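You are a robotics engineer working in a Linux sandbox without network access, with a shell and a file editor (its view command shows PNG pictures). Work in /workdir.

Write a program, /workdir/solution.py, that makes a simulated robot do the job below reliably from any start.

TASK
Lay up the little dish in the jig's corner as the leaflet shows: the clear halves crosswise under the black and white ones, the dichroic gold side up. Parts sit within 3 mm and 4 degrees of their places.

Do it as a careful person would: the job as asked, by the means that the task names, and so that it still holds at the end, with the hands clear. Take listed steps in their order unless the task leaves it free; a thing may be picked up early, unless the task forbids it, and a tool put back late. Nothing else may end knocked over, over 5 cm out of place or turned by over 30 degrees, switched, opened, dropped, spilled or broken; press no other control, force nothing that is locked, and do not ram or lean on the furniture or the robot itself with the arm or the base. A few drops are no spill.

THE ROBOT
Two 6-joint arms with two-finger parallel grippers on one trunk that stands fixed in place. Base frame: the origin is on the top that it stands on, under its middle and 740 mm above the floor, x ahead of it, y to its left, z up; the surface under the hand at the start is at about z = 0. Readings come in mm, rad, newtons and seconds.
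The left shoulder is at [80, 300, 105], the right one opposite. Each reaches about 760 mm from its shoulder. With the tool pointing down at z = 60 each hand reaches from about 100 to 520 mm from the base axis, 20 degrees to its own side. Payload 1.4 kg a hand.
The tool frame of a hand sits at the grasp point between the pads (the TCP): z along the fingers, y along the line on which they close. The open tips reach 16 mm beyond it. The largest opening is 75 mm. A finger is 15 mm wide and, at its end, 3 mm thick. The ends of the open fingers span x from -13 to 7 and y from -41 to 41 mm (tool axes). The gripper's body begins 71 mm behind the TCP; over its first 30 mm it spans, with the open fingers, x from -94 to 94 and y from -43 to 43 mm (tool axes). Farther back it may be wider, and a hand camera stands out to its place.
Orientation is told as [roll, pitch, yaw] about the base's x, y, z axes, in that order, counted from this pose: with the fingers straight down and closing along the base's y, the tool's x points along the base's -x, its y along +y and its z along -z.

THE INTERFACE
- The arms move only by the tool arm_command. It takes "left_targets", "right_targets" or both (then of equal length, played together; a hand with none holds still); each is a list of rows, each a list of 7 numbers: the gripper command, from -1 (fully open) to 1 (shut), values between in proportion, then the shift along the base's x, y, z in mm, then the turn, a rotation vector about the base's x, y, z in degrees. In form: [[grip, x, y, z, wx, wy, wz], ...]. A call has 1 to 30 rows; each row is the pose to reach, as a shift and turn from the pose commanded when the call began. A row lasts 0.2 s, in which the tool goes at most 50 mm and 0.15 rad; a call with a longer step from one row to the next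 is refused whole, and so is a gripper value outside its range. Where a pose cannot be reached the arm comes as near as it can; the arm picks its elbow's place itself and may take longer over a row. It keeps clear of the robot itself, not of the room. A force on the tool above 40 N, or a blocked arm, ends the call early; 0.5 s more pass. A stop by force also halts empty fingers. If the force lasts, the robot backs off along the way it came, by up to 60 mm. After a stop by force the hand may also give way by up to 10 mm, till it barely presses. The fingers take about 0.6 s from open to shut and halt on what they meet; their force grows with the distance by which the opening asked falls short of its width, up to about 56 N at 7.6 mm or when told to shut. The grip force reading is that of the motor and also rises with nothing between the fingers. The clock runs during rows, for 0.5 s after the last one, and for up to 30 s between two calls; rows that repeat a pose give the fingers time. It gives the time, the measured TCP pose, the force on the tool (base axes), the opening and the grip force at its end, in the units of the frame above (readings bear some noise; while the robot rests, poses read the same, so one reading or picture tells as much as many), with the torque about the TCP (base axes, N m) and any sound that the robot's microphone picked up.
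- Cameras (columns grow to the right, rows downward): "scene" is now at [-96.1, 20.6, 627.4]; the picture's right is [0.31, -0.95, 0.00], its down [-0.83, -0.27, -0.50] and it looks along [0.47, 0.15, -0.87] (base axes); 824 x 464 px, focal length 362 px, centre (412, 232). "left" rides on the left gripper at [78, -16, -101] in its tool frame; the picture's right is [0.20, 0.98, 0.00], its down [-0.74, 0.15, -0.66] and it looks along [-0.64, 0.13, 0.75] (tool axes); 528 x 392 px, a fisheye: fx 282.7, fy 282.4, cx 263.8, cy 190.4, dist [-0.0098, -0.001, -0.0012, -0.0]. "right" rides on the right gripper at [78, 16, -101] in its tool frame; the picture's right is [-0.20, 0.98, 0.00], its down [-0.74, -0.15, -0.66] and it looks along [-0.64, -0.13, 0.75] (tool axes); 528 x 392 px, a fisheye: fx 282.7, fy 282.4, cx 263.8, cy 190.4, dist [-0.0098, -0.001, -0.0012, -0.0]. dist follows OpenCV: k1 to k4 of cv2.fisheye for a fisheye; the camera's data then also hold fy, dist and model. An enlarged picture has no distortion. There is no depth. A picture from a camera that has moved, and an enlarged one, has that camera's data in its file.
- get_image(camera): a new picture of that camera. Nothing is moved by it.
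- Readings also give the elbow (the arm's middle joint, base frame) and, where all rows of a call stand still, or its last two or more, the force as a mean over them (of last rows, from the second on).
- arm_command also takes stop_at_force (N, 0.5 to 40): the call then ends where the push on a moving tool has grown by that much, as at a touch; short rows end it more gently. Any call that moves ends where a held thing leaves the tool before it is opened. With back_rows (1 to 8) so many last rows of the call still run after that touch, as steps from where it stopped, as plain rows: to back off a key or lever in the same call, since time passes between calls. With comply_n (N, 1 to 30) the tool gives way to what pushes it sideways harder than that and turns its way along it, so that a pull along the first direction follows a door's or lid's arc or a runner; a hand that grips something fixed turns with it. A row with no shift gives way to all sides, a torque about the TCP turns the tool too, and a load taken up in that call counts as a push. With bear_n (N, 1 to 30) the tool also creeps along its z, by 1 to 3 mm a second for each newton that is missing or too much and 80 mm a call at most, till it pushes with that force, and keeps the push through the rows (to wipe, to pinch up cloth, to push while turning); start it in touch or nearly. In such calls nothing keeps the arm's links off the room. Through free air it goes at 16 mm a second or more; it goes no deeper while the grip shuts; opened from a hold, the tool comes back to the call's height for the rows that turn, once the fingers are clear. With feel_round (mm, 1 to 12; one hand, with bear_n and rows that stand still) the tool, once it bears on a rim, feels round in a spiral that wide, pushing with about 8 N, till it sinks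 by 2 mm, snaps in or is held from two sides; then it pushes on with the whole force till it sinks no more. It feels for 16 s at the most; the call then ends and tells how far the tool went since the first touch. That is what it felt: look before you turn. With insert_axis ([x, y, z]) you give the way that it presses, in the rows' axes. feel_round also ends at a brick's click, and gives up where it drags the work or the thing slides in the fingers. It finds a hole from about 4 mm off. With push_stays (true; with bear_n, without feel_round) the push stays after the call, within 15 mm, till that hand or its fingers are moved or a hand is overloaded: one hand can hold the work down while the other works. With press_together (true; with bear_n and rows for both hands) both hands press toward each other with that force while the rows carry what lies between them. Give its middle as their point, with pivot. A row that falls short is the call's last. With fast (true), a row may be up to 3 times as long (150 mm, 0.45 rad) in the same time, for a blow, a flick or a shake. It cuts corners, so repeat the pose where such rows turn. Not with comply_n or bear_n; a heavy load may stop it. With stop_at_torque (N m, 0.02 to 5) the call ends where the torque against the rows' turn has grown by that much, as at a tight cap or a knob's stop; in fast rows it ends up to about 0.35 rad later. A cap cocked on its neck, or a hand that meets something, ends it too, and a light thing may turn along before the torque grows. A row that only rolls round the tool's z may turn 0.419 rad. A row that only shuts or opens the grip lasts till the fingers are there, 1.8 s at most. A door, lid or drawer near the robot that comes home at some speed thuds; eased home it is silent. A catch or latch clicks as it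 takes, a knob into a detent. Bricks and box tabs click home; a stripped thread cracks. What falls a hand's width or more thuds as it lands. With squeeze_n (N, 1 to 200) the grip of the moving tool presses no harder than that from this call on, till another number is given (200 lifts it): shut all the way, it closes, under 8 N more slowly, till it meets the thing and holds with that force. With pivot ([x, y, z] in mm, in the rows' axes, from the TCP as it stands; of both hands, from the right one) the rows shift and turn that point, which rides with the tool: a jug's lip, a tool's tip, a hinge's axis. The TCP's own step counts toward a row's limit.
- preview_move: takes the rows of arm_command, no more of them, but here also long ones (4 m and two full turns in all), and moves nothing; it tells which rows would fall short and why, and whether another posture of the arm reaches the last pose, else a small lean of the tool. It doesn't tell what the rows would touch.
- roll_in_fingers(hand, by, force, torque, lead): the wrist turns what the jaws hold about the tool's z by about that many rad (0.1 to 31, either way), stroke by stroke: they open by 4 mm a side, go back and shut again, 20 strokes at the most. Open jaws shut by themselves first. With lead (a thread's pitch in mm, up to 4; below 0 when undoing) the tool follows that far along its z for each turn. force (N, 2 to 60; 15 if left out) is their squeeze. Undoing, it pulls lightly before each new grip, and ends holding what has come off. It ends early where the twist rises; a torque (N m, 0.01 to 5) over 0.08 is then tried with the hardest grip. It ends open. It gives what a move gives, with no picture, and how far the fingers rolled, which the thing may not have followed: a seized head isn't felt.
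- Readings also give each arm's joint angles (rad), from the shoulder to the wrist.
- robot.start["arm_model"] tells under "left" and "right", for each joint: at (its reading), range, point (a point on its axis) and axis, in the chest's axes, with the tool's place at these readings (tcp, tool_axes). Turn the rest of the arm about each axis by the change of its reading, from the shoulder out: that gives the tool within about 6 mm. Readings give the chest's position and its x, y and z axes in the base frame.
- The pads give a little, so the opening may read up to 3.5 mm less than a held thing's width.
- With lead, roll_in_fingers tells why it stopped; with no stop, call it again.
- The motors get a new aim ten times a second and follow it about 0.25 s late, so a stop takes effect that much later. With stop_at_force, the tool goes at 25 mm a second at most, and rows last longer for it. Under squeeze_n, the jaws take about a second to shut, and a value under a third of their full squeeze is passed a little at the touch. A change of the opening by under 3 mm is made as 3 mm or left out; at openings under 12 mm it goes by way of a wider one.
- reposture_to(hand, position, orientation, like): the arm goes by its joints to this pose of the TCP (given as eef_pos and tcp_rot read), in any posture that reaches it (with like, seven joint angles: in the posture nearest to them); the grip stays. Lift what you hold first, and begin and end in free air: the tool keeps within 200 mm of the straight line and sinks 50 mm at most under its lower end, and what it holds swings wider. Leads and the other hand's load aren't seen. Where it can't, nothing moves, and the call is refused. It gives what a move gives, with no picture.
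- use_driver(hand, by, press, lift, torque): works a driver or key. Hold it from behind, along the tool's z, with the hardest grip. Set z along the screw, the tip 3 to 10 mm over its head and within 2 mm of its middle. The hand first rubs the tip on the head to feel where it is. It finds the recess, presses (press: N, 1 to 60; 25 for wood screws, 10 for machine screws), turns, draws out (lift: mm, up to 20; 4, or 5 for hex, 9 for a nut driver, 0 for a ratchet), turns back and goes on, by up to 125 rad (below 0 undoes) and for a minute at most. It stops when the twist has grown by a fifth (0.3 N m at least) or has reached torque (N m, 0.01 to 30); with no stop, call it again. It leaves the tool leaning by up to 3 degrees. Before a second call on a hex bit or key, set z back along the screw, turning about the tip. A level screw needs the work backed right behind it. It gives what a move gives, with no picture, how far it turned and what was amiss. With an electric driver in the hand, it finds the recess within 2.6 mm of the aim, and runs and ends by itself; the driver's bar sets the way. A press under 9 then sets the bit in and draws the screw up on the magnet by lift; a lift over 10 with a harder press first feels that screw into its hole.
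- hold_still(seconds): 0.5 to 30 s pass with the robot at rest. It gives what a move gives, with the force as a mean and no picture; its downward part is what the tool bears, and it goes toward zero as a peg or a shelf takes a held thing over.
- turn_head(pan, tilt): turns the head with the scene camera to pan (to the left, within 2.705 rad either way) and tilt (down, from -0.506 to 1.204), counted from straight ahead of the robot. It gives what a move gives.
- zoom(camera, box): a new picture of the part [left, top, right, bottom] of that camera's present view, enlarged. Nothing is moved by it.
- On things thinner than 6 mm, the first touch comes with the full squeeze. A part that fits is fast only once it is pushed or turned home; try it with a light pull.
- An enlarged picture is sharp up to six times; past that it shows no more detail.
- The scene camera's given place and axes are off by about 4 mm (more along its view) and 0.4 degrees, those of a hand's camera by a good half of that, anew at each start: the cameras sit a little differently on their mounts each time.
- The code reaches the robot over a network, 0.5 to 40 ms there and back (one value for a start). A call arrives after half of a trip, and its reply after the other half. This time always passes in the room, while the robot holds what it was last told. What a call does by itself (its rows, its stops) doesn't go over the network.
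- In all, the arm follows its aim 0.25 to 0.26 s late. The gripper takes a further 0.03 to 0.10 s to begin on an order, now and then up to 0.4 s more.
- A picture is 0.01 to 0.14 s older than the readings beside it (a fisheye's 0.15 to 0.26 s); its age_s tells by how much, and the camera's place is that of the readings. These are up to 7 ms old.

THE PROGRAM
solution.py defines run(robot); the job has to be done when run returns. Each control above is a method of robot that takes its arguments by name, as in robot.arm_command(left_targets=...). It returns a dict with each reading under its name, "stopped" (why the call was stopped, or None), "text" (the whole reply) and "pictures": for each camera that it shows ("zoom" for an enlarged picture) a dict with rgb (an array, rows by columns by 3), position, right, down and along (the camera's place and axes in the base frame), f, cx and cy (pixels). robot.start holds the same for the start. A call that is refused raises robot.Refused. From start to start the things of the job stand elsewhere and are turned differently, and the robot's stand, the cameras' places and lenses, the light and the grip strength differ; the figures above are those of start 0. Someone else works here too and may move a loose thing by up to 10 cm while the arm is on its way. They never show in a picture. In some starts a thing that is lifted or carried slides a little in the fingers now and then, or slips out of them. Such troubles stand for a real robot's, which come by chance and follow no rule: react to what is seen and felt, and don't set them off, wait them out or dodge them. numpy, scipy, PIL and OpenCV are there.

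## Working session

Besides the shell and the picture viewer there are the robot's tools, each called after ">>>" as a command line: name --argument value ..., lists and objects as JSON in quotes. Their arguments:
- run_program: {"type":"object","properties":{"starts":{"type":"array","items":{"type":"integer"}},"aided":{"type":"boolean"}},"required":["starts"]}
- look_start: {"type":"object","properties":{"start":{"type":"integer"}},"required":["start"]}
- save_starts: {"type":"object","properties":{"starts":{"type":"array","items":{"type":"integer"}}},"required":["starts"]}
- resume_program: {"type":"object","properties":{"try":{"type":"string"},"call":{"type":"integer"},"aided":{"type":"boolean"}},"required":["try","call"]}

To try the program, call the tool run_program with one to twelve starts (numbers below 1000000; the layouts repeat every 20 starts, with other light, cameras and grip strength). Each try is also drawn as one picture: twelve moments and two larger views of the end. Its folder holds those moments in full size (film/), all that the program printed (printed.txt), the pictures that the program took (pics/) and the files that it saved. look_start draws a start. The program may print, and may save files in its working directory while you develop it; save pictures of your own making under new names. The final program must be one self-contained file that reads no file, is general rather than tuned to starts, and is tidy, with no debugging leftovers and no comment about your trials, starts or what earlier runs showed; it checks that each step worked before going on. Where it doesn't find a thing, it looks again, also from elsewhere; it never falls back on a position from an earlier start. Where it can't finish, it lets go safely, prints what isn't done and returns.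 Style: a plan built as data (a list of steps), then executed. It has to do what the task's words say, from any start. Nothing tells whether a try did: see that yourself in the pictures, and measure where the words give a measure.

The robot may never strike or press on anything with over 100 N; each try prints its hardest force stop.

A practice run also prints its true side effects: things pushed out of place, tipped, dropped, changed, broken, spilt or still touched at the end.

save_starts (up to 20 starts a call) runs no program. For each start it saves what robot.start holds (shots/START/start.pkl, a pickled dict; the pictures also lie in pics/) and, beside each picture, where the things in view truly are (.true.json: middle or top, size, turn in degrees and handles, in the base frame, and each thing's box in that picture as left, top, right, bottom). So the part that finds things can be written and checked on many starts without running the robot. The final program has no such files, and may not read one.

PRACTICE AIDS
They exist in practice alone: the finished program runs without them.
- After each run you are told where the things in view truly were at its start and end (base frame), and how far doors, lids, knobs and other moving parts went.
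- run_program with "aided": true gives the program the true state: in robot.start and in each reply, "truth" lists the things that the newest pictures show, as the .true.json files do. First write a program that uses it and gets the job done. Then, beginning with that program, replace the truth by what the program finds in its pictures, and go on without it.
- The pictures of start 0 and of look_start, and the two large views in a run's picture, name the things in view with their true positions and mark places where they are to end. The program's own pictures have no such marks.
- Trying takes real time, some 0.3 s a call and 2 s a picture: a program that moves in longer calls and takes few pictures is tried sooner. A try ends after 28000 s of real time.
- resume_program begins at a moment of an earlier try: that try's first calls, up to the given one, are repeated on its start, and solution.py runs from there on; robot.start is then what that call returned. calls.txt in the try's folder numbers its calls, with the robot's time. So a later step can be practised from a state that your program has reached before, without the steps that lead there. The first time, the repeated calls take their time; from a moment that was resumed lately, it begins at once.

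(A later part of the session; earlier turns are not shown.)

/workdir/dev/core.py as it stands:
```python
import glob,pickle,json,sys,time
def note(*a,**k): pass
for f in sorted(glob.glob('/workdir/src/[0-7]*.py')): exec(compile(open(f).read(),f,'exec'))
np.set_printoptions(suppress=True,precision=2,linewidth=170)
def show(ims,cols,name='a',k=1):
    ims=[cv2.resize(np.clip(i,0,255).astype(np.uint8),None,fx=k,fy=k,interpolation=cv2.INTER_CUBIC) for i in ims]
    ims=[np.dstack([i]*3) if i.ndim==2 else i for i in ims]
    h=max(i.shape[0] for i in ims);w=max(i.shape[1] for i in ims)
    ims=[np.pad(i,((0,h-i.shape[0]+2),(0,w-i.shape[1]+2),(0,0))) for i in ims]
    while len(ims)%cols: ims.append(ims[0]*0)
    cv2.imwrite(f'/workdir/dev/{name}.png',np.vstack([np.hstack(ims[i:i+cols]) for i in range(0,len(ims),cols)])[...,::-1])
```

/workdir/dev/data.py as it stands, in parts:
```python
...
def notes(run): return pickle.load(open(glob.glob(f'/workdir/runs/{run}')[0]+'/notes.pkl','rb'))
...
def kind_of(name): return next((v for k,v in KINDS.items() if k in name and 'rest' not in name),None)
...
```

View /workdir/dev/a.png

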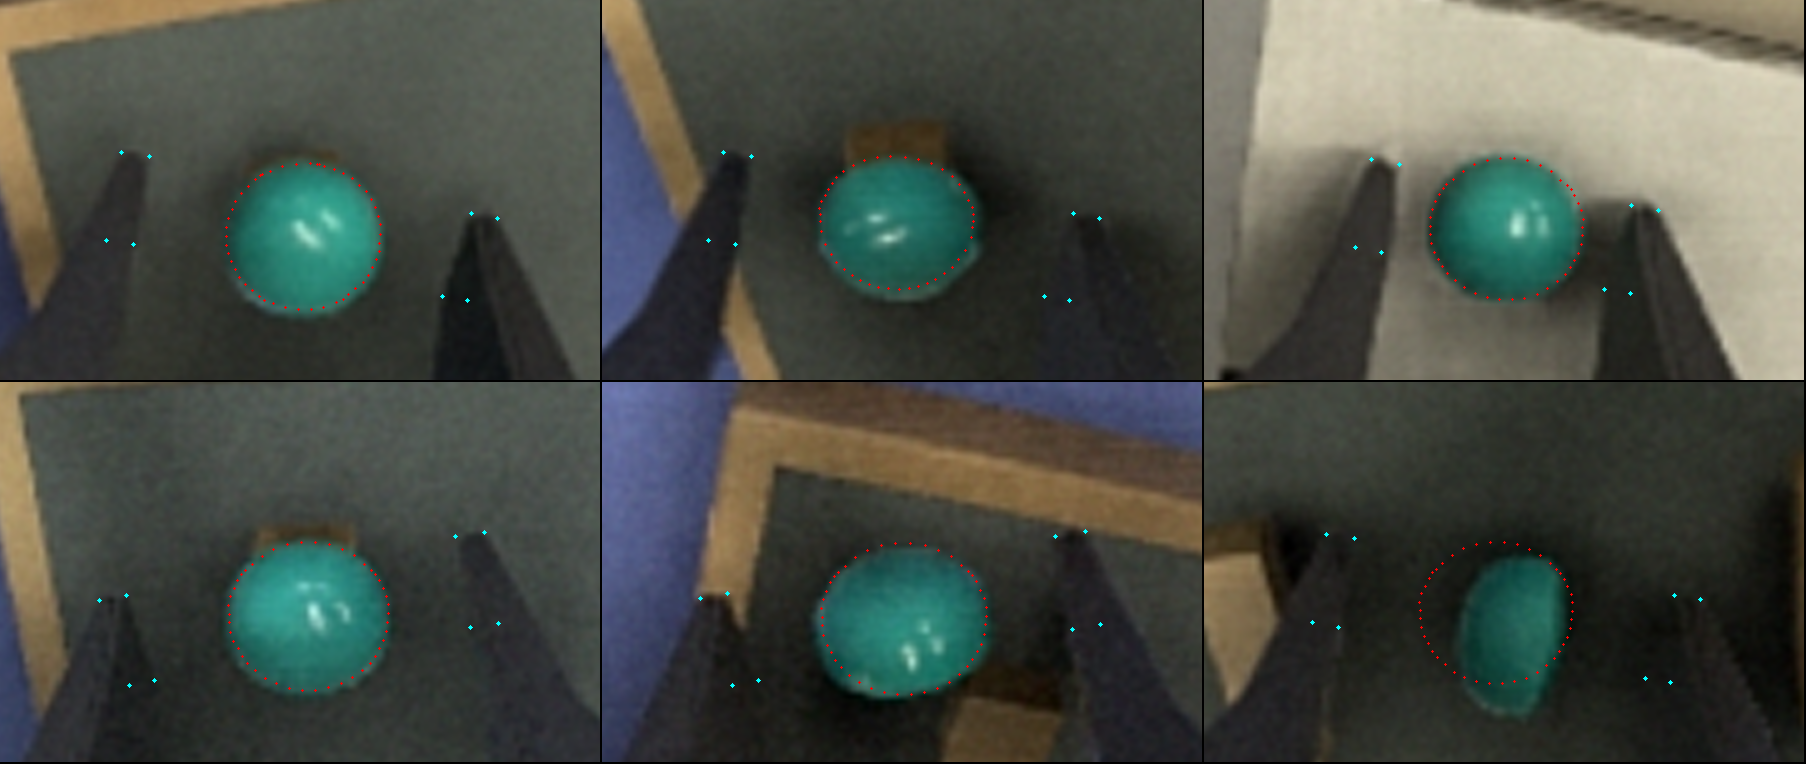

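```bash
cd /workdir && cat > dev/slips.py <<'EOF'
"""grips that were lost: python3 dev/slips.py glob"""
exec(open('/workdir/dev/data.py').read())
np.set_printoptions(precision=1);ok=[]
for d in sorted(glob.glob(f'/workdir/runs/{sys.argv[1]}')):
    run=os.path.basename(d)
    if not os.path.exists(d+'/notes.pkl'): continue
    N=notes(run);g=None
    for i,(t,k) in enumerate(N):
        if t=='truth': tr=k
        if t=='look': lk=k
        if t=='gripped':
            if g: print(run,g['call'],g['name'],'MISSED op',g['opening'],'tips %.1f'%g['tips'],g['off'])
            g=k;glk=lk
        if t=='released' and g: ok.append(g['tips']);g=None
        if t=='TROUBLE' and g:
            kd=kind_of(g['name']);later=[q for tt,q in N[i:i+60] if tt=='truth'];c=[x for x in (later[min(3,len(later)-1)] if later else tr)['things'] if kind_of(x['name']) is kd]
            mv=[q for tt,q in N if tt=='move' and g['call']<q['call']<=k['call']]
            print(run,g['call'],g['name'],k['why'][-22:],'op',g['opening'],'tips %.1f'%g['tips'],'moves',len(mv),mv[-1]['last'][1:4] if mv else '',[(*[int(v) for v in x['centre']],x['tilt']) for x in c]);g=None
print(len(ok),np.percentile(ok,[5,25,50,75,95]))
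EOF
python3 dev/slips.py '01[678]_*'
```

```text
016_start47 216 black half g is under the fingers op 49.5 tips 0.1 moves 10 [ 0.9  0.4 10.6] [(331, -183, 17, 0)]
016_start47 403 white half e white half has moved op 0.0 tips 3.0 moves 3 [ 3.1 -2.   5.2] [(339, -240, 17, 0)]
016_start47 506 broad bar MISSED op 15.9 tips -1.0 [-0.2  0.   0.9]
016_start47 515 broad bar MISSED op 15.6 tips 0.7 [-0.6 -0.2 -0.8]
016_start47 561 broad bar ped out of the fingers op 11.1 tips 1.5 moves 1 [-0.3 -0.1 28.9] [(375, -178, 20, 0)]
016_start47 588 broad bar ped out of the fingers op 11.1 tips 1.8 moves 1 [ 0.6  0.2 29.3] [(374, -178, 20, 0)]
016_start47 626 broad bar MISSED op 0.3 tips 2.3 [ 0.5 -0.5 -1. ]
016_start47 789 square MISSED op 13.2 tips 3.1 [-0.4  0.8 -1.8]
017_start46 318 oblong MISSED op 0.0 tips 1.2 [ 0.2 -0.1 -1.3]
017_start47 456 broad bar ped out of the fingers op 11.1 tips 0.9 moves 1 [-0.  0. 29.] [(325, -524, 21, 0)]
017_start47 549 oblong ped out of the fingers op 20.4 tips 1.5 moves 1 [-0.3  0.4 27.8] [(305, -591, 21, 0)]
018_start104 29 clear half ped out of the fingers op 49.4 tips -1.8 moves 2 [  89.  -291.6   -1.9] [(286, 474, 21, 0), (339, 164, 19, 0)]
018_start104 111 clear half ped out of the fingers op 49.3 tips -3.0 moves 2 [  21.3 -377.    -2.4] [(297, 245, 17, 17), (365, 100, 14, 0)]
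018_start108 248 broad bar g is under the fingers op 10.9 tips 0.4 moves 14 [0.1 0.1 3.6] [(377, 77, 20, 0)]
018_start108 356 square ped out of the fingers op 13.3 tips -2.8 moves 10 [0.8 0.8 4.3] [(324, 76, 20, 0)]
018_start108 428 pebble MISSED op 0.0 tips 5.0 [-0.3 -2.  -5.8]
018_start109 140 black half ped out of the fingers op 49.3 tips -0.7 moves 1 [ 0.  -0.  30.4] [(338, 243, 21, 0)]
018_start110 232 white half ped out of the fingers op 49.1 tips -0.0 moves 1 [-0.   0.  30.1] [(231, 3, 21, 0)]
018_start110 256 white half MISSED op 14.8 tips 0.4 [-0.9  1.5 -1.2]
018_start110 435 pebble ble isn't where it was op 0.0 tips 4.1 moves 3 [-0.6  0.6 -0.5] [(177, -219, 20, 90), (116, -176, 23, 0)]
018_start110 553 pebble the pebble has moved op 7.8 tips 0.0 moves 3 [ 2.5 -2.   3.8] [(216, 16, 16, 180), (365, 174, 22, 0)]
018_start113 242 broad bar ped out of the fingers op 11.0 tips -0.3 moves 1 [-0.2  0.2 29.1] [(349, -452, 21, 0)]
018_start114 85 clear half ped out of the fingers op 49.4 tips -1.4 moves 2 [ -59.9 -341.8   -2.9] [(272, 121, 19, 0), (315, 50, 14, 0)]
018_start114 223 white half ped out of the fingers op 49.0 tips -1.9 moves 2 [ 90.  202.6  -3.1] [(234, -104, 2, 0)]
018_start114 390 white half MISSED op 0.0 tips 0.0 [ 0.1  1.6 -2.8]
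018_start119 224 white half MISSED op 0.0 tips 0.6 [ 0.2  0.6 -1.4]
170 [-3.3 -2.3 -1.4 -0.3  0.9]
```

```bash
cd /workdir && wc -l src/* && cat src/00_head* src/10_geometry* src/20_fixtures*
```

```text
   15 src/00_head.py
  222 src/10_geometry.py
  122 src/20_fixtures.py
   95 src/25_survey.py
   65 src/30_kinematics.py
  202 src/40_arm.py
  266 src/50_pieces.py
  198 src/55_bench.py
  303 src/60_work.py
  170 src/70_job.py
 1658 total
"""Lays up the little glass dish in the jig's corner.

The head camera finds the jig and the two rests. The arms' readings are only rough, so near the work each
hand matches the jig's or a rest's edges in its own camera and steers its fingertips by that.
"""
from contextlib import suppress
from copy import copy
from dataclasses import dataclass
from itertools import combinations, product

import cv2
import numpy as np
from scipy.spatial.transform import Rotation


# ---------------------------------------------------------------- geometry (mm; 4 x 4 poses)

def pose(rotation=np.eye(3), position=(0, 0, 0)):
    T = np.eye(4)
    T[:3, :3], T[:3, 3] = rotation, position
    return T


def turn(vector):
    """Rotation matrix of a rotation vector (rad)."""
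    return cv2.Rodrigues(np.asarray(vector, float))[0]


def turn_vector(rotation):
    return Rotation.from_matrix(rotation).as_rotvec()


def flat(x, y, yaw=0.0, z=0.0):
    """A level pose; yaw in degrees."""
    return pose(turn([0, 0, np.radians(yaw)]), (x, y, z))


def yaw_of(T):
    return np.degrees(np.arctan2(T[1, 0], T[0, 0]))


def wrap(angle, period=360.0):
    return (angle + period / 2) % period - period / 2


def inverse(T):
    return pose(T[:3, :3].T, -T[:3, :3].T @ T[:3, 3])


def carry(T, points):
    return np.asarray(points, float) @ T[:3, :3].T + T[:3, 3]


def nudge(v):
    """The pose of a small shift (v[:3], mm) and turn (v[3:], degrees)."""
    return pose(turn(np.radians(v[3:])), v[:3])


def gap(goal, T):
    """Shift (mm) and turn (degrees) from T to goal, in the axes that both are given in."""
    return np.r_[goal[:3, 3] - T[:3, 3], np.degrees(turn_vector(goal[:3, :3] @ T[:3, :3].T))]


def moved(T, step):
    """T shifted and turned about its own origin; the reverse of gap."""
    return pose(turn(np.radians(step[3:])) @ T[:3, :3], T[:3, 3] + step[:3])


def raised(T, height):
    return pose(T[:3, :3], T[:3, 3] + [0, 0, height])


def norm(v):
    return np.linalg.norm(v, axis=-1)


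def box_corners(xs, ys, zs):
    return np.array([(x, y, z) for x in xs for y in ys for z in zs], float)


def spread(*deviations):
    return np.diag(np.square(np.hstack(deviations), dtype=float))


def robust_fit(residuals, prior, scale, start=None, rounds=5):
    """Gauss-Newton with Cauchy weights; prior is the unknowns' covariance about zero.

    Returns the unknowns, the residuals and the unknowns' covariance."""
    x, pull = np.zeros(len(prior)) if start is None else start, np.linalg.inv(prior)
    for _ in range(rounds):
        r = residuals(x)
        J = np.column_stack([(residuals(x + 0.01 * e) - r) / 0.01 for e in np.eye(len(x))])
        w = 0.1 / (scale ** 2 + r ** 2)
        covariance = np.linalg.inv(J.T @ (J * w[:, None]) + pull)
        x = x - covariance @ (J.T @ (w * r) + pull @ x)
    return x, residuals(x), covariance


# ---------------------------------------------------------------- pictures

def blueness(rgb):
    return (rgb[..., 2] - (rgb[..., 0] + rgb[..., 1]) / 2) / (rgb.sum(-1) + 30)


def ramp(value, low, high):
    return np.clip((value - low) / (high - low), 0, 1)


def blur(image, sigma):
    return cv2.GaussianBlur(image, (0, 0), sigma)


class View:
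    """A picture with its lens, its camera's pose and a mask of what isn't hidden."""

    def __init__(self, picture):
        self.rgb = picture["rgb"].astype(np.float32)
        self.focal = np.array([picture["f"], picture.get("fy", picture["f"])])
        self.centre = np.array([picture["cx"], picture["cy"]])
        self.fisheye = picture["dist"] if picture.get("model") == "fisheye" else None
        u, _, vt = np.linalg.svd(np.column_stack([picture[k] for k in ("right", "down", "along")]))
        self.pose = pose(u @ vt, picture["position"])
        self.free = np.ones(self.rgb.shape[:2], bool)
        if self.fisheye is not None:
            v, u = np.indices(self.free.shape)
            self.free[np.hypot(u - self.centre[0], v - self.centre[1]) > 0.98 * self.focal[0]] = False

    def _stretch(self, angle):
        return 1 + sum(k * angle ** (2 * i + 2) for i, k in enumerate(self.fisheye))

    def pixels(self, points, camera=None):
        p = carry(inverse(self.pose if camera is None else camera), points)
        if self.fisheye is None:
            xy = p[..., :2] / np.maximum(p[..., 2:], 1e-3)
        else:
            r = np.hypot(p[..., 0], p[..., 1]) + 1e-9
            angle = np.minimum(np.arctan2(r, p[..., 2]), 1.5)
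            xy = p[..., :2] * (angle * self._stretch(angle) / r)[..., None]
        return xy * self.focal + self.centre

    def rays(self, pixels, camera=None):
        xy = (np.asarray(pixels, float) - self.centre) / self.focal
        r = norm(xy) + 1e-9
        angle = np.arctan(r) if self.fisheye is None else r
        if self.fisheye is not None:
            for _ in range(3):
                angle = r / self._stretch(np.minimum(angle, 1.5))
        d = np.concatenate([xy * (np.sin(angle) / r)[..., None], np.cos(angle)[..., None]], -1)
        return d @ (self.pose if camera is None else camera)[:3, :3].T

    def covered(self, bodies, margin, camera=None):
        """The mask of convex bodies, each given by its corners, with a margin in pixels."""
        mask = np.zeros(self.free.shape, np.uint8)
        for corners in bodies:
            i, j = np.triu_indices(len(corners), 1)
            points = np.vstack([corners[i] + t * (corners[j] - corners[i]) for t in (0, 0.25, 0.5, 0.75, 1)])
            hull = cv2.convexHull(np.clip(self.pixels(points, camera), -5000, 5000).round().astype(np.int32))
            cv2.fillConvexPoly(mask, hull, 1)
            cv2.polylines(mask, [hull], True, 1, 2 * margin + 1)
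        return mask > 0

    def without(self, mask):
        view = copy(self)
        view.free = self.free & ~mask
        return view

    def shows(self, pixels, border=3):
        h, w = self.free.shape
        inside = (pixels >= border).all(-1) & (pixels < [w - 1 - border, h - 1 - border]).all(-1)
        u, v = np.clip(pixels[..., 0], 0, w - 1), np.clip(pixels[..., 1], 0, h - 1)
        return inside & self.free[v.round().astype(int), u.round().astype(int)]

    def scale(self, point):
        """Pixels to the millimetre at a point."""
        return self.focal[0] / norm(point - self.pose[:3, 3])

    def on_level(self, rays, z):
        """Where rays from the camera reach the height z."""
        return self.pose[:3, 3] + rays * (z - self.pose[2, 3]) / np.minimum(rays[..., 2:], -1e-3)

    def top_view(self, image, frame, half, grain):
        """The x-y plane of frame, to half (x, y) about its origin: the image and its mask, [row y, column x]."""
        x, y = np.meshgrid(*(np.arange(-int(h / grain), int(h / grain) + 1) * grain for h in half))
        px, per_cell = self.pixels(carry(frame, np.stack([x, y, 0 * x], -1))), grain * self.scale(frame[:3, 3])
        return sample(blur(image, 0.4 * per_cell) if per_cell > 1.3 else image, px), self.shows(px, 1)


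def sample(image, pixels):
    q = np.clip(pixels, -10, 10000).astype(np.float32)
    return cv2.remap(image, q[..., 0], q[..., 1], cv2.INTER_LINEAR, borderMode=cv2.BORDER_REPLICATE)


def profiles(image, pixels, normals, offsets, span=1.5):
    """The image's values along each normal, averaged over span pixels to either side."""
    lines, across = pixels[:, None] + offsets[:, None] * normals[:, None], normals[:, None, ::-1] * [1, -1]
    return np.mean([sample(image, lines + side * across) for side in np.linspace(-span, span, int(span / 0.75) + 1)], 0)


def strongest(strength, offsets, reach):
    """Each row's peak, nearer ones preferred: its offset, its index and its height (zero if it is no peak)."""
    k = np.clip((strength * np.exp(-0.5 * (offsets / reach) ** 2)).argmax(1), 1, len(offsets) - 2)
    a, b, c = (strength[np.arange(len(k)), k + d] for d in (-1, 0, 1))
    between = np.clip(0.5 * (a - c) / np.minimum(a - 2 * b + c, -1e-6), -1, 1)
    return offsets[k] + between * (offsets[1] - offsets[0]), k, b * (b >= a) * (b >= c)


def find_edges(image, pixels, normals, reach, least, lines=False):
    """Near each pixel, the steepest rise along its normal (or the darkest line), and whether it is over least."""
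    offsets = np.arange(-reach - 1.5, reach + 1.51, 0.5)
    v = profiles(image, pixels, normals, offsets)
    offset, k, height = strongest((v[:, 6:] + v[:, :-6]) / 2 - v[:, 3:-3] if lines else v[:, 5:-1] - v[:, 1:-5], offsets[3:-3], reach)
    ok = height > least
    if lines:
        ok &= np.abs(v[np.arange(len(k)), k + 6] - v[np.arange(len(k)), k]) < 1.5 * height
    return pixels + offset[:, None] * normals, ok


def edge_normals(view, edge, camera=None):
    """Pixels of an edge's points (rows of place and direction), with unit normals to their right."""
    px = view.pixels(edge[:, :3], camera)
    t = view.pixels(edge[:, :3] + 0.5 * edge[:, 3:], camera) - px
    return px, (t / (norm(t)[:, None] + 1e-9))[:, ::-1] * [-1, 1]


def outline(view, corners, camera=None, spacing=2.5):
    """Points on the outline of a convex body's picture, with their outward normals in the picture."""
    px = view.pixels(corners, camera)
    ring = cv2.convexHull(px.astype(np.float32), returnPoints=False).ravel()
    edge = []
    for a, b in zip(corners[ring], corners[np.roll(ring, -1)]):
        n = max(1, int(norm(b - a) / spacing))
        edge += [(*(a + (b - a) * (k + 0.5) / n), *((b - a) / norm(b - a))) for k in range(n)]
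    edge = np.array(edge)
    at, normals = edge_normals(view, edge, camera)
    return edge[:, :3], normals * np.sign(((at - px.mean(0)) * normals).sum(1))[:, None]


# ---------------------------------------------------------------- the jig and the rests

# Red less blue of each stuff, roughly: it tells which way an edge between two of them rises.
TABLE, WOOD, PAPER, METAL, MAT = -70, 75, 45, 0, 1
PAPER_TOP, FENCE_TOP, MAT_TOP, RIB_TOP = 12.0, 17.4, 12.0, 19.0
REST_BOXES = [((-135, -62, 0.5), (135, 62, MAT_TOP - 0.2), WOOD), ((-130, -57, MAT_TOP - 0.2), (130, 57, MAT_TOP), MAT)]
# The jig's origin is the fence's inner corner; x runs along one fence, -y along the other.
JIG_BOXES = [((-24.6, -142.5, 0.5), (142.5, 24.6, PAPER_TOP - 0.2), WOOD),
             ((0, -140, PAPER_TOP - 0.2), (140, 0, PAPER_TOP), PAPER),
             ((-21.7, 0, PAPER_TOP - 0.2), (120.5, 21.7, FENCE_TOP), METAL),
             ((-21.7, -120.5, PAPER_TOP - 0.2), (0, 0, FENCE_TOP), METAL)]
JIG_LINES = [((100.8, 0), (100.8, -100.8)), ((0, -100.8), (100.8, -100.8))]
JIG_SCREWS = [(-10.6, 10.6, 17.9), (105.5, 10.6, 17.9), (-10.6, -105.5, 17.9), (132.5, 12.7, 12.3), (-12.7, -132.5, 12.3)]
SCREW_RADIUS = 2.9


def along(a, b, z, spacing=3.0):
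    """Points on a level line, each followed by the line's direction."""
    a, b = np.array(a, float), np.array(b, float)
    n = max(2, int(norm(b - a) / spacing))
    return [(*(a + (b - a) * (k + 0.5) / n), z, *((b - a) / norm(b - a)), 0) for k in range(n)]


def around(centre, radius, n):
    """Points on a level circle, each followed by the circle's direction."""
    angles = np.arange(n) * 2 * np.pi / n
    return [(*(centre + radius * np.array([c, s, 0])), -s, c, 0) for c, s in zip(np.cos(angles), np.sin(angles))]


def round_rectangle(low, high, z, spacing=3.0):
    ring = [low[:2], (high[0], low[1]), high[:2], (low[0], high[1]), low[:2]]
    return [p for a, b in zip(ring, ring[1:]) for p in along(a, b, z, spacing)]


JIG_MARKS = ([p for a, b in JIG_LINES for p in along(a, b, PAPER_TOP)]
             + [p for screw in JIG_SCREWS for p in around(screw, SCREW_RADIUS, 12)])


class Fixture:
    """The jig or a rest: boxes whose edges are matched to a picture."""

    def __init__(self, name, boxes, where, marks=()):
        self.name, self.pose = name, where
        self.low, self.high, self.stuff = (np.array(v, float) for v in zip(*boxes))
        self.edges = np.array([p for low, high in zip(self.low, self.high)
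                               for z in (high[2], low[2])[:1 if high[2] - low[2] < 1 else 2]
                               for p in round_rectangle(low, high, z)])
        self.marks = np.reshape(marks, (-1, 6))
        # Blocks that bear the pieces (pose and size). Till the pieces show where the ribs are, one stands for all.
        self.ribs = [(flat(0, 0, z=MAT_TOP), (260, 114, RIB_TOP - MAT_TOP))] if name == "rest" else []

    @property
    def centre(self):
        return carry(self.pose, (self.low[0] + self.high[0]) / 2)

    def distance(self, point):
        """How far a point is outside the outline, seen from above; negative inside."""
        p = carry(inverse(self.pose), point)[..., :2]
        return np.maximum(self.low[0, :2] - p, p - self.high[0, :2]).max(-1)

    def blocks(self):
        """All its boxes, each as the pose of the underside's middle and a size."""
        boxes = [(flat(*(low + high)[:2] / 2, z=low[2]), high - low) for low, high in zip(self.low, self.high)]
        return [(self.pose @ where, size) for where, size in boxes + self.ribs]

    def _cast(self, origin, rays):
        """What stuff each ray meets, how far away, and whether on an upright face."""
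        rays = np.where(np.abs(rays) < 1e-9, 1e-9, rays)
        a, b = (self.low - origin) / rays[:, None], (self.high - origin) / rays[:, None]
        enter, leave = np.minimum(a, b).max(-1), np.maximum(a, b).min(-1)
        depths = np.where((enter <= leave) & (enter > 0), enter, np.inf)
        box, depth = depths.argmin(1), depths.min(1)
        met = np.isfinite(depth)
        return np.where(met, self.stuff[box], TABLE), depth, met & (origin[2] + depth * rays[:, 2] < self.high[box, 2] - 0.25)

    def _edges(self, view, camera, outline_only):
        """The edge points that a camera at this pose (in the fixture's frame) should see, their pixels, normals and
        steps in colour, and which of them stand alone; the others are on the outline against the table."""
        px, normals = edge_normals(view, self.edges, camera)
        keep = view.shows(px, 4)
        points, px, normals = self.edges[keep, :3], px[keep], normals[keep]
        eye = camera[:3, 3]
        (far_a, a, b, far_b), _, upright = zip(*(self._cast(eye, view.rays(px + k * normals, camera)) for k in (-2.5, -0.2, 0.2, 2.5)))
        reach, step = norm(points - eye), b - a
        keep = (self._cast(eye, (points - eye) / reach[:, None])[1] > reach - 0.3) & (np.abs(step) > 25)
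        alone = (np.maximum(np.abs(far_a - a), np.abs(far_b - b)) <= 0.3 * np.abs(step)) & (not outline_only)
        alone &= (upright[0] == upright[1]) & (upright[2] == upright[3])
        keep &= alone | (a == TABLE) | (b == TABLE)
        return points[keep], px[keep], normals[keep] * np.sign(step[keep])[:, None], np.abs(step[keep]), alone[keep]

    def match(self, view, camera_at, prior, reaches, slack=0.8, cover=()):
        """Fits the unknowns of camera_at(unknowns), the camera's pose in the fixture's frame; cover holds bodies to ignore.

        Returns the unknowns, their covariance and how many of the expected edge points agree (count, share)."""
        warmth = blur(view.rgb[..., 0] - view.rgb[..., 2], 0.7)
        lightness = blur(view.rgb.mean(2), 0.5)
        off_table = -300 * ramp(blueness(blur(view.rgb, 1)), 0.04, 0.12).astype(np.float32)
        x = np.zeros(len(prior))
        for reach in reaches:
            coarse = reach > 5
            if len(cover) and not coarse:
                view, cover = view.without(view.covered(cover, 5, self.pose @ camera_at(x))), ()
            points, px, normals, step, alone = self._edges(view, camera_at(x), coarse)
            if len(points) < 12:
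                return x, prior, 0, 0.0
            found, ok = find_edges(off_table, px, normals, reach, 50)
            if alone.any():
                found[alone], ok[alone] = find_edges(warmth, px[alone], normals[alone], reach, 0.1 * step[alone])
            points, found, normals, expected = points[ok], found[ok], normals[ok], len(px)
            if len(self.marks) and not coarse:
                px, across = edge_normals(view, self.marks, camera_at(x))
                dark, ok = find_edges(lightness, px, across, reach, 3, lines=True)
                ok &= view.shows(px)
                points, found, normals = (np.vstack([a, b[ok]]) for a, b in
                                          ((points, self.marks[:, :3]), (found, dark), (normals, across)))
                expected += ok.sum()
            x, misses, covariance = robust_fit(
                lambda v: ((view.pixels(points, camera_at(v)) - found) * normals).sum(1), prior, reach / 8, x)
        count = int((np.abs(misses) < slack).sum())
        return x, covariance, count, count / expected
```

```bash
cd /workdir && cat src/25_survey* src/30_kinematics* src/40_arm*
```

```text
# ---------------------------------------------------------------- finding them with the head camera

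TABLE_MIDDLE, TABLE_HALF, SURVEY_GRAIN = flat(300, 0, z=11), (260, 800), 2.0


def stuff_maps(rgb, seen):
    """How much each cell of a top view looks like table, wood, mat and paper."""
    blue = blueness(rgb)
    table, warm = ramp(blue, 0.04, 0.1) * seen, ramp(-blue, 0.035, 0.075) * seen
    level = rgb.sum(2) / np.median(rgb[table > 0.9].sum(1))
    return table, warm, (1 - table) * (1 - warm) * seen * ramp(-level, -0.95, -0.8), (1 - table) * seen * ramp(level, 0.95, 1.15)


def grid(half, grain, yaw):
    """The coordinates of a square kernel's cells in axes turned by yaw."""
    x, y = np.meshgrid(*[np.arange(-int(half / grain), int(half / grain) + 1) * grain] * 2)
    c, s = np.cos(np.radians(yaw)), np.sin(np.radians(yaw))
    return c * x + s * y, c * y - s * x


def mean_over(mask):
    return (mask / mask.sum()).astype(np.float32)


def correlate(image, kernel):
    return cv2.filter2D(image.astype(np.float32), -1, kernel.astype(np.float32), borderType=cv2.BORDER_CONSTANT)


def jig_score(maps, yaw):
    table, warm, _, light = maps
    x, y = grid(135, SURVEY_GRAIN, yaw)
    d = np.maximum(abs(x), abs(y)) - 83.5
    board, paper, fence = mean_over(d < -1), mean_over((d < 0) & (x > -57) & (y < 57)), mean_over((d < 0) & ((x < -60) | (y > 60)))
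    return (correlate(table, mean_over((d > 3) & (d < 12)) - 2 * board) + correlate(warm, 0.5 * paper - 0.3 * fence)
            + correlate(light, 0.5 * board))


def rest_score(maps, yaw):
    table, warm, dark, _ = maps
    x, y = grid(165, SURVEY_GRAIN, yaw)
    d = np.maximum(abs(x) - 135, abs(y) - 62)
    board = mean_over(d < -1)
    return (correlate(table, mean_over((d > 3) & (d < 12)) - 2 * board) + correlate(warm, mean_over((d < 0) & (d > -5)) - 0.5 * board)
            + correlate(dark, 0.5 * mean_over(d < -6)))


def peaks(scores, yaws, frame, grain, apart, count):
    """The best poses in a stack of score maps (one a yaw, centred on frame), with their scores."""
    best, found = scores.max(0), []
    for _ in range(count):
        row, column = np.unravel_index(best.argmax(), best.shape)
        x, y = (np.array([column, row]) - np.array(best.shape[::-1]) // 2) * grain
        found.append((frame @ flat(x, y, yaws[scores[:, row, column].argmax()]), best[row, column]))
        cv2.circle(best, (int(column), int(row)), int(apart / grain), -99, -1)
    return found


def guess_fixtures(view):
    """Likely jigs and rests in a picture of the whole table, the best first."""
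    maps = stuff_maps(*view.top_view(view.rgb, TABLE_MIDDLE, TABLE_HALF, SURVEY_GRAIN))
    ground, guesses = raised(TABLE_MIDDLE, -TABLE_MIDDLE[2, 3]), []
    for name, boxes, marks, score, yaws, count in (("jig", JIG_BOXES, JIG_MARKS, jig_score, range(0, 360, 5), 2),
                                                   ("rest", REST_BOXES, (), rest_score, range(0, 180, 4), 4)):
        scores = np.array([score(maps, yaw) for yaw in yaws])
        middle = flat(*np.add(*boxes[0][:2])[:2] / 2)
        guesses += [Fixture(name, boxes, where @ inverse(middle), marks)
                    for where, value in peaks(scores, yaws, ground, SURVEY_GRAIN, 110, count) if value > 0.7]
    return guesses


def zoom_on(robot, view, points):
    """An enlarged picture of the part of the head camera's view that holds these points."""
    px, size = view.pixels(points), np.array(view.free.shape[::-1])
    half = size / 2 * np.clip((np.ptp(px, axis=0) / size).max(), 1 / 6, 1)
    centre = np.clip((px.min(0) + px.max(0)) / 2, half, size - half)
    return View(robot.zoom(camera="scene", box=[int(v) for v in (*(centre - half), *(centre + half))])["pictures"]["zoom"])


def find_fixtures(robot, view, known):
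    """The further jigs and rests in the head camera's view whose edges bear a closer look."""
    found = list(known)
    for guess in guess_fixtures(view):
        alike = sum(other.name == guess.name for other in found)
        if alike == (1 if guess.name == "jig" else 2) or not all(40 < f.distance(guess.centre) < 700 for f in found):
            continue
        close = zoom_on(robot, view, carry(guess.pose, box_corners(*zip(guess.low[0] - 25, guess.high[0] + 25))))
        x, _, count, share = guess.match(close, lambda v: inverse(guess.pose @ flat(*v)) @ close.pose,
                                         spread(8, 8, 4), (16, 8, 5, 4, 3), slack=1.6)
        guess.pose = guess.pose @ flat(*x)
        note("fixture", name=guess.name, at=guess.centre[:2], yaw=yaw_of(guess.pose), x=x, count=count, share=share)  #DEV
        if count > 80 and share > 0.2:
            found.append(guess)
    return found[len(known):]


# ---------------------------------------------------------------- an arm's joints

TIP = pose(position=(1, 0, 16))  # the middle between the fingertips, in the tool frame
TOOL_DOWN = np.diag([-1.0, 1.0, -1.0])
JOINTS = [0, 1, 3, 4, 5, 6]  # the readings that belong to real joints


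def tip_reading(reply, side):
    rotation = Rotation.from_euler("xyz", reply[side + "_tcp_rot"]).as_matrix() @ TOOL_DOWN
    return pose(rotation, reply[side + "_eef_pos"]) @ TIP


class Linkage:
    """Forward and inverse kinematics of the fingertips, from the arm's model."""

    def __init__(self, start, side):
        model = start["arm_model"][side]
        chest = pose(np.array(start["chest axes"]).T, start["chest position"])
        self.home, self.limits = np.array(model["at"])[JOINTS], np.array(model["range"])[JOINTS]
        self.points = carry(chest, np.array(model["point"])[JOINTS])
        axes = np.array(model["axis"])[JOINTS] @ chest[:3, :3].T
        self.axes = axes / norm(axes)[:, None]
        self.tip = tip_reading(start, side)
        self.base = self.points[0] * [1, 1, 0]
        self.span = norm(self.points[2] - self.points[1]) + norm(self.points[3] - self.points[2])

    def forward(self, q):
        """The tips' pose, the Jacobian (mm and degrees a radian) and the joints' places."""
        T, axes, points = np.eye(4), [], []
        for axis, point, angle in zip(self.axes, self.points, q - self.home):
            axes.append(T[:3, :3] @ axis)
            points.append(carry(T, point))
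            R = turn(axis * angle)
            T = T @ pose(R, point - R @ point)
        T, axes, points = T @ self.tip, np.array(axes), np.array(points)
        return T, np.hstack([np.cross(axes, T[:3, 3] - points), np.degrees(axes)]).T, points

    def solve(self, goal, seed=None):
        """Joint angles for a pose of the tips (limits aside), or None."""
        if seed is None:
            seed = self.home.copy()
            out = goal[:3, 3] - self.base
            bearing = np.arctan2(out[1], out[0])
            roll = np.radians(wrap(yaw_of(goal) + 180 - np.degrees(bearing)))
            seed[[0, 5]] = bearing * np.sign(self.axes[0, 2]), roll * np.sign(self.axes[5, 2])
        q, weights = np.array(seed, float), np.array([1, 1, 1, 4, 4, 4])
        for _ in range(25):
            T, J, _ = self.forward(q)
            miss, J = gap(goal, T) * weights, J * weights[:, None]
            if norm(miss) < 0.02:
                return q
            step = np.linalg.solve(J.T @ J + 20 * np.eye(6), J.T @ miss)
            q = q + step * min(1, 0.4 / np.abs(step).max())
        return None

    def room(self, goal):
        """How far (rad) the posture for a pose stays from the joints' limits and from a straight arm."""
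        q = self.solve(goal)
        if q is None:
            return -1.0
        points = self.forward(q)[2]
        bend = 2 * np.arccos(min(1.0, norm(points[3] - points[1]) / self.span))
        return min((q - self.limits[:, 0]).min(), (self.limits[:, 1] - q).min(), (bend - 0.3) / 2)


# ---------------------------------------------------------------- an arm, steered by its own camera

FRICTION = np.radians([0.05, 0.14, 0.08, 0.06, 0.07, 0.06])  # how far each joint's aim is made to lead it
FINGER = [(0, (-5.3, 5.6), 2.8), (-18, (-21.2, 6.4), 5.4), (-71, (-71, 8), 24)]  # sections: z, x span, thickness
PAD_OVERHANG = 1.6  # the fingers touch this much before their seen ends do
PALM = box_corners((-95, 11), (-65, 65), (-82, -126))
LOST = spread([15] * 3, [4] * 3)  # the doubt about a pose that only the readings tell
LINK_END = box_corners(*[(-40, 40)] * 3)
TRAVEL_HEIGHT = 48.0
PARK_BEARINGS = (20, -30, 55)  # outward from straight ahead; the first is the usual one


class Trouble(Exception):
    """A step didn't work."""


def finger(opening, side, sections):
    return np.vstack([box_corners(xs, (side * opening / 2, side * (opening / 2 + thickness)), (z - PAD_OVERHANG,))
                      for z, xs, thickness in sections])


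def hand_parts(opening):
    return [PALM] + [finger(opening, side, part) for side in (-1, 1) for part in (FINGER[:2], FINGER[1:])]


def pointing_down(x, y, z, yaw):
    """Fingertips at a place; at yaw 0 they close along y and the camera is on the robot's side."""
    return flat(x, y, yaw, z) @ pose(TOOL_DOWN)


class Arm:
    """Poses are those of the fingertips in the base frame: the readings, corrected by the last picture."""

    def __init__(self, robot, side):
        self.robot, self.side, self.linkage = robot, side, Linkage(robot.start, side)
        self.reply, self.joints, self.grip = robot.start, self.linkage.home, -1.0
        self.lead, self.bias, self.doubt = np.zeros(6), np.zeros(6), LOST
        self.mount = inverse(self.linkage.tip) @ View(robot.start["pictures"][side]).pose
        self.mount_known, self.landmark, self.parked, self.load = False, None, None, None
        self.strain = 0.0  # how much of the downward way asked for the hand hasn't gone

    @property
    def pose(self):
        return self.linkage.forward(self.joints + self.bias)[0]

    @property
    def opening(self):
        return self.reply[self.side + "_opening"]

    def _command(self, rows, **options):
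        rows = [[float(v) for v in (self.grip, *row)] for row in rows]
        try:
            self.reply = self.robot.arm_command(**{self.side + "_targets": rows}, **options)
        except self.robot.Refused as refusal:
            raise Trouble(f"a move was refused: {refusal}")
        joints = self.linkage.solve(tip_reading(self.reply, self.side), np.array(self.reply[self.side + "_joint angles"])[JOINTS])
        note("move", side=self.side, last=np.array(rows[-1]), n=len(rows), stopped=self.reply["stopped"], reply=self.reply)  #DEV
        self.joints = self.joints if joints is None else joints

    def follow(self, path):
        """Plays poses as rows, each joint's aim leading by its friction."""
        def aim(q, lead):
            return self.linkage.forward(q - self.bias + lead)[0] @ inverse(TIP)

        start, q, lead, rows = self.pose, self.joints + self.bias, self.lead, []
        origin = aim(q, lead)
        for goal in path:
            following = self.linkage.solve(goal, q)
            if following is None:
                raise Trouble("out of reach")
            lead = np.where(np.abs(following - q) > 7e-4, FRICTION * np.sign(following - q), lead)
            q = following
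            rows.append(gap(aim(q, lead), origin))
        self._command(rows + rows[-1:])
        self.lead, way = lead, gap(self.pose, start)
        way = norm(way[:3]) + 2 * norm(way[3:])
        self.doubt = self.doubt + spread([0.8 + 0.025 * way] * 3, [0.15 + 0.005 * way] * 3)
        self.strain += self.pose[2, 3] - path[-1][2, 3]
        if self.load and not self.holds(self.load.width):
            raise Trouble(f"the {self.load.piece.kind.name} slipped out of the fingers")
        if self.reply["stopped"]:
            raise Trouble(f"a move was stopped: {self.reply['stopped']}")

    def holds(self, width):
        return abs(self.opening - (width - 0.8)) < 2.5

    def _line(self, goal, stride):
        """Poses on a straight line to goal that keeps off the arm's base, the wrist turning as its joints can."""
        start, q = self.pose, self.joints + self.bias
        end = self.linkage.solve(goal)
        if end is None:
            raise Trouble("out of reach")
        n = int(np.ceil(max(norm(goal[:3, 3] - start[:3, 3]) / stride, np.abs(end - q).sum() / 0.16,
                            norm(gap(goal, start)[3:]) / 6, 0.5)))
        path = []
        for t in np.arange(1, n + 1) / n:
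            T = self.linkage.forward(q + t * (end - q))[0]
            out = start[:3, 3] + t * (goal[:3, 3] - start[:3, 3]) - self.linkage.base
            out[:2] *= max(1, min(190, norm((T[:3, 3] - self.linkage.base)[:2])) / norm(out[:2]))
            path.append(pose(T[:3, :3], self.linkage.base + out))
        return path

    def go(self, goal, within=1.0, tries=3, stride=20.0):
        """Moves straight to goal, then corrects by the readings."""
        self.parked = None
        for k in range(tries):
            miss = gap(goal, self.pose)
            if k and norm(miss[:3]) < within and norm(miss[3:]) < 0.7 * within:
                break
            path = self._line(goal, stride)
            while len(path) > 28:
                self.follow(path[:24])
                path = self._line(goal, stride)
            self.follow(path)

    def rise(self, height):
        if self.pose[2, 3] < height - 4:
            self.go(raised(self.pose, height - self.pose[2, 3]), tries=1, stride=12)

    def touch_down(self):
        """Lowers the fingertips till they rest lightly on what is under them."""
        for _ in range(5):
            if self.strain < 5:
                self.go(raised(self.pose, -3), tries=1)
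        self.go(raised(self.pose, self.strain - 2.5), tries=1)

    def travel(self, goal):
        """Goes to goal, or to a safe height over it, by way of that height."""
        height = max(TRAVEL_HEIGHT, min(self.pose[2, 3], goal[2, 3]))
        self.rise(height)
        self.go(raised(goal, max(0, height - goal[2, 3])), 3, 2)

    def parking(self, bearing):
        return flat(*self.linkage.base[:2], bearing * np.sign(self.linkage.base[1])) @ pointing_down(205, 0, 125, 0)

    def park(self, bearing=PARK_BEARINGS[0]):
        """Draws back, clear of the work."""
        if self.parked != bearing:
            self.rise(80)
            self.go(self.parking(bearing), tries=1, stride=30)
            self.parked = bearing

    def bodies(self, tips):
        """Convex bodies that hold the arm, with its fingertips at a pose."""
        joints = self.linkage.forward(self.linkage.solve(tips))[2]
        links = [np.vstack([a + LINK_END, b + LINK_END]) for a, b in zip(joints, joints[1:])]
        camera = np.vstack([carry(self.mount, 0.6 * LINK_END), PALM])
        return links + [carry(tips, part) for part in (camera, *hand_parts(self.opening))]

    def set_grip(self, opening, **options):
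        self.grip = float(np.clip(1 - opening / 37.5, -1, 1))
        self._command(np.zeros((3, 6)), **options)

    def picture(self):
        """The hand camera's view, with the hand masked."""
        view = View(self.robot.get_image(camera=self.side)["pictures"][self.side])
        if not self.mount_known and self.opening > 70:
            self._find_mount(view)
        tips = self.pose
        view.pose = tips @ self.mount
        return view.without(view.covered([carry(tips, part) for part in hand_parts(self.opening)], 4))

    def _find_mount(self, view):
        """Measures where the camera really sits, from the outline of the open fingers."""
        image, shift = blur(view.rgb[..., 2], 0.6), np.zeros(3)
        for reach in (16, 10, 5, 3, 2):
            sides = [outline(view, finger(self.opening, side, FINGER[:2]) + shift, self.mount, 1.2) for side in (-1, 1)]
            points, normals = (np.vstack(v) for v in zip(*sides))
            points, keep = points - shift, points[:, 2] - shift[2] > FINGER[1][0]
            found, ok = find_edges(image, view.pixels(points + shift, self.mount), normals, reach, 10)
            ok &= keep
            shift, misses, _ = robust_fit(lambda v: ((view.pixels(points + v, self.mount) - found) * normals).sum(1)[ok],
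                                          spread(4, 4, 4), reach / 8, shift)
        share = (np.abs(misses) < 0.6).sum() / keep.sum()
        note("mount", side=self.side, shift=shift, share=share)  #DEV
        if share > 0.6:
            self.mount, self.mount_known = pose(position=-shift) @ self.mount, True

    def look(self, fixtures, cover):
        """Takes a picture and corrects the arm's pose by the first fixture that matches; cover holds bodies to ignore."""
        view, tips = self.picture(), self.pose
        bare = view.without(view.covered([carry(tips @ self.load.held, slab(self.load.piece.kind.size, 4))], 5)) if self.load else view
        for fixture in fixtures:
            def match(prior, reaches):
                return fixture.match(bare, lambda v: inverse(fixture.pose) @ moved(tips, v) @ self.mount, prior, reaches, cover=cover)

            near = fixture is self.landmark and np.trace(self.doubt[:3, :3]) < 40
            step, doubt, count, share = match(self.doubt, (14, 8, 4, 3, 3)) if near else (None, None, 0, 0)
            if share < 0.7:
                wide = match(self.doubt + LOST * (near or fixture is not self.landmark), (40, 30, 20, 12, 6, 4, 3, 3))
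                step, doubt, count, share = wide if wide[2] >= 1.08 * count else (step, doubt, count, share)
            q = self.linkage.solve(moved(tips, step), self.joints + self.bias)
            note("look", side=self.side, name=fixture.name, step=step, sd=np.sqrt(np.diag(doubt)), count=count, share=share, tips=moved(tips, step), mount=self.mount, fixture=fixture.pose, opening=self.opening, cover=cover + ([carry(moved(tips, step) @ self.load.held, slab(self.load.piece.kind.size, 4))] if self.load else []))  #DEV
            if count > 50 and share > 0.3 and q is not None:
                self.bias, self.doubt, self.landmark = q - self.joints, doubt, fixture
                view.pose = self.pose @ self.mount
                return view
        if fixtures[0].distance(tips[:3, 3]) < 0:  # over the bare table the readings and the touch will do
            raise Trouble(f"the {self.side} hand can't make out where it is")
        note("blind", side=self.side, tips=tips[:3, 3])  #DEV
        self.landmark, self.doubt = None, LOST
        return view
```

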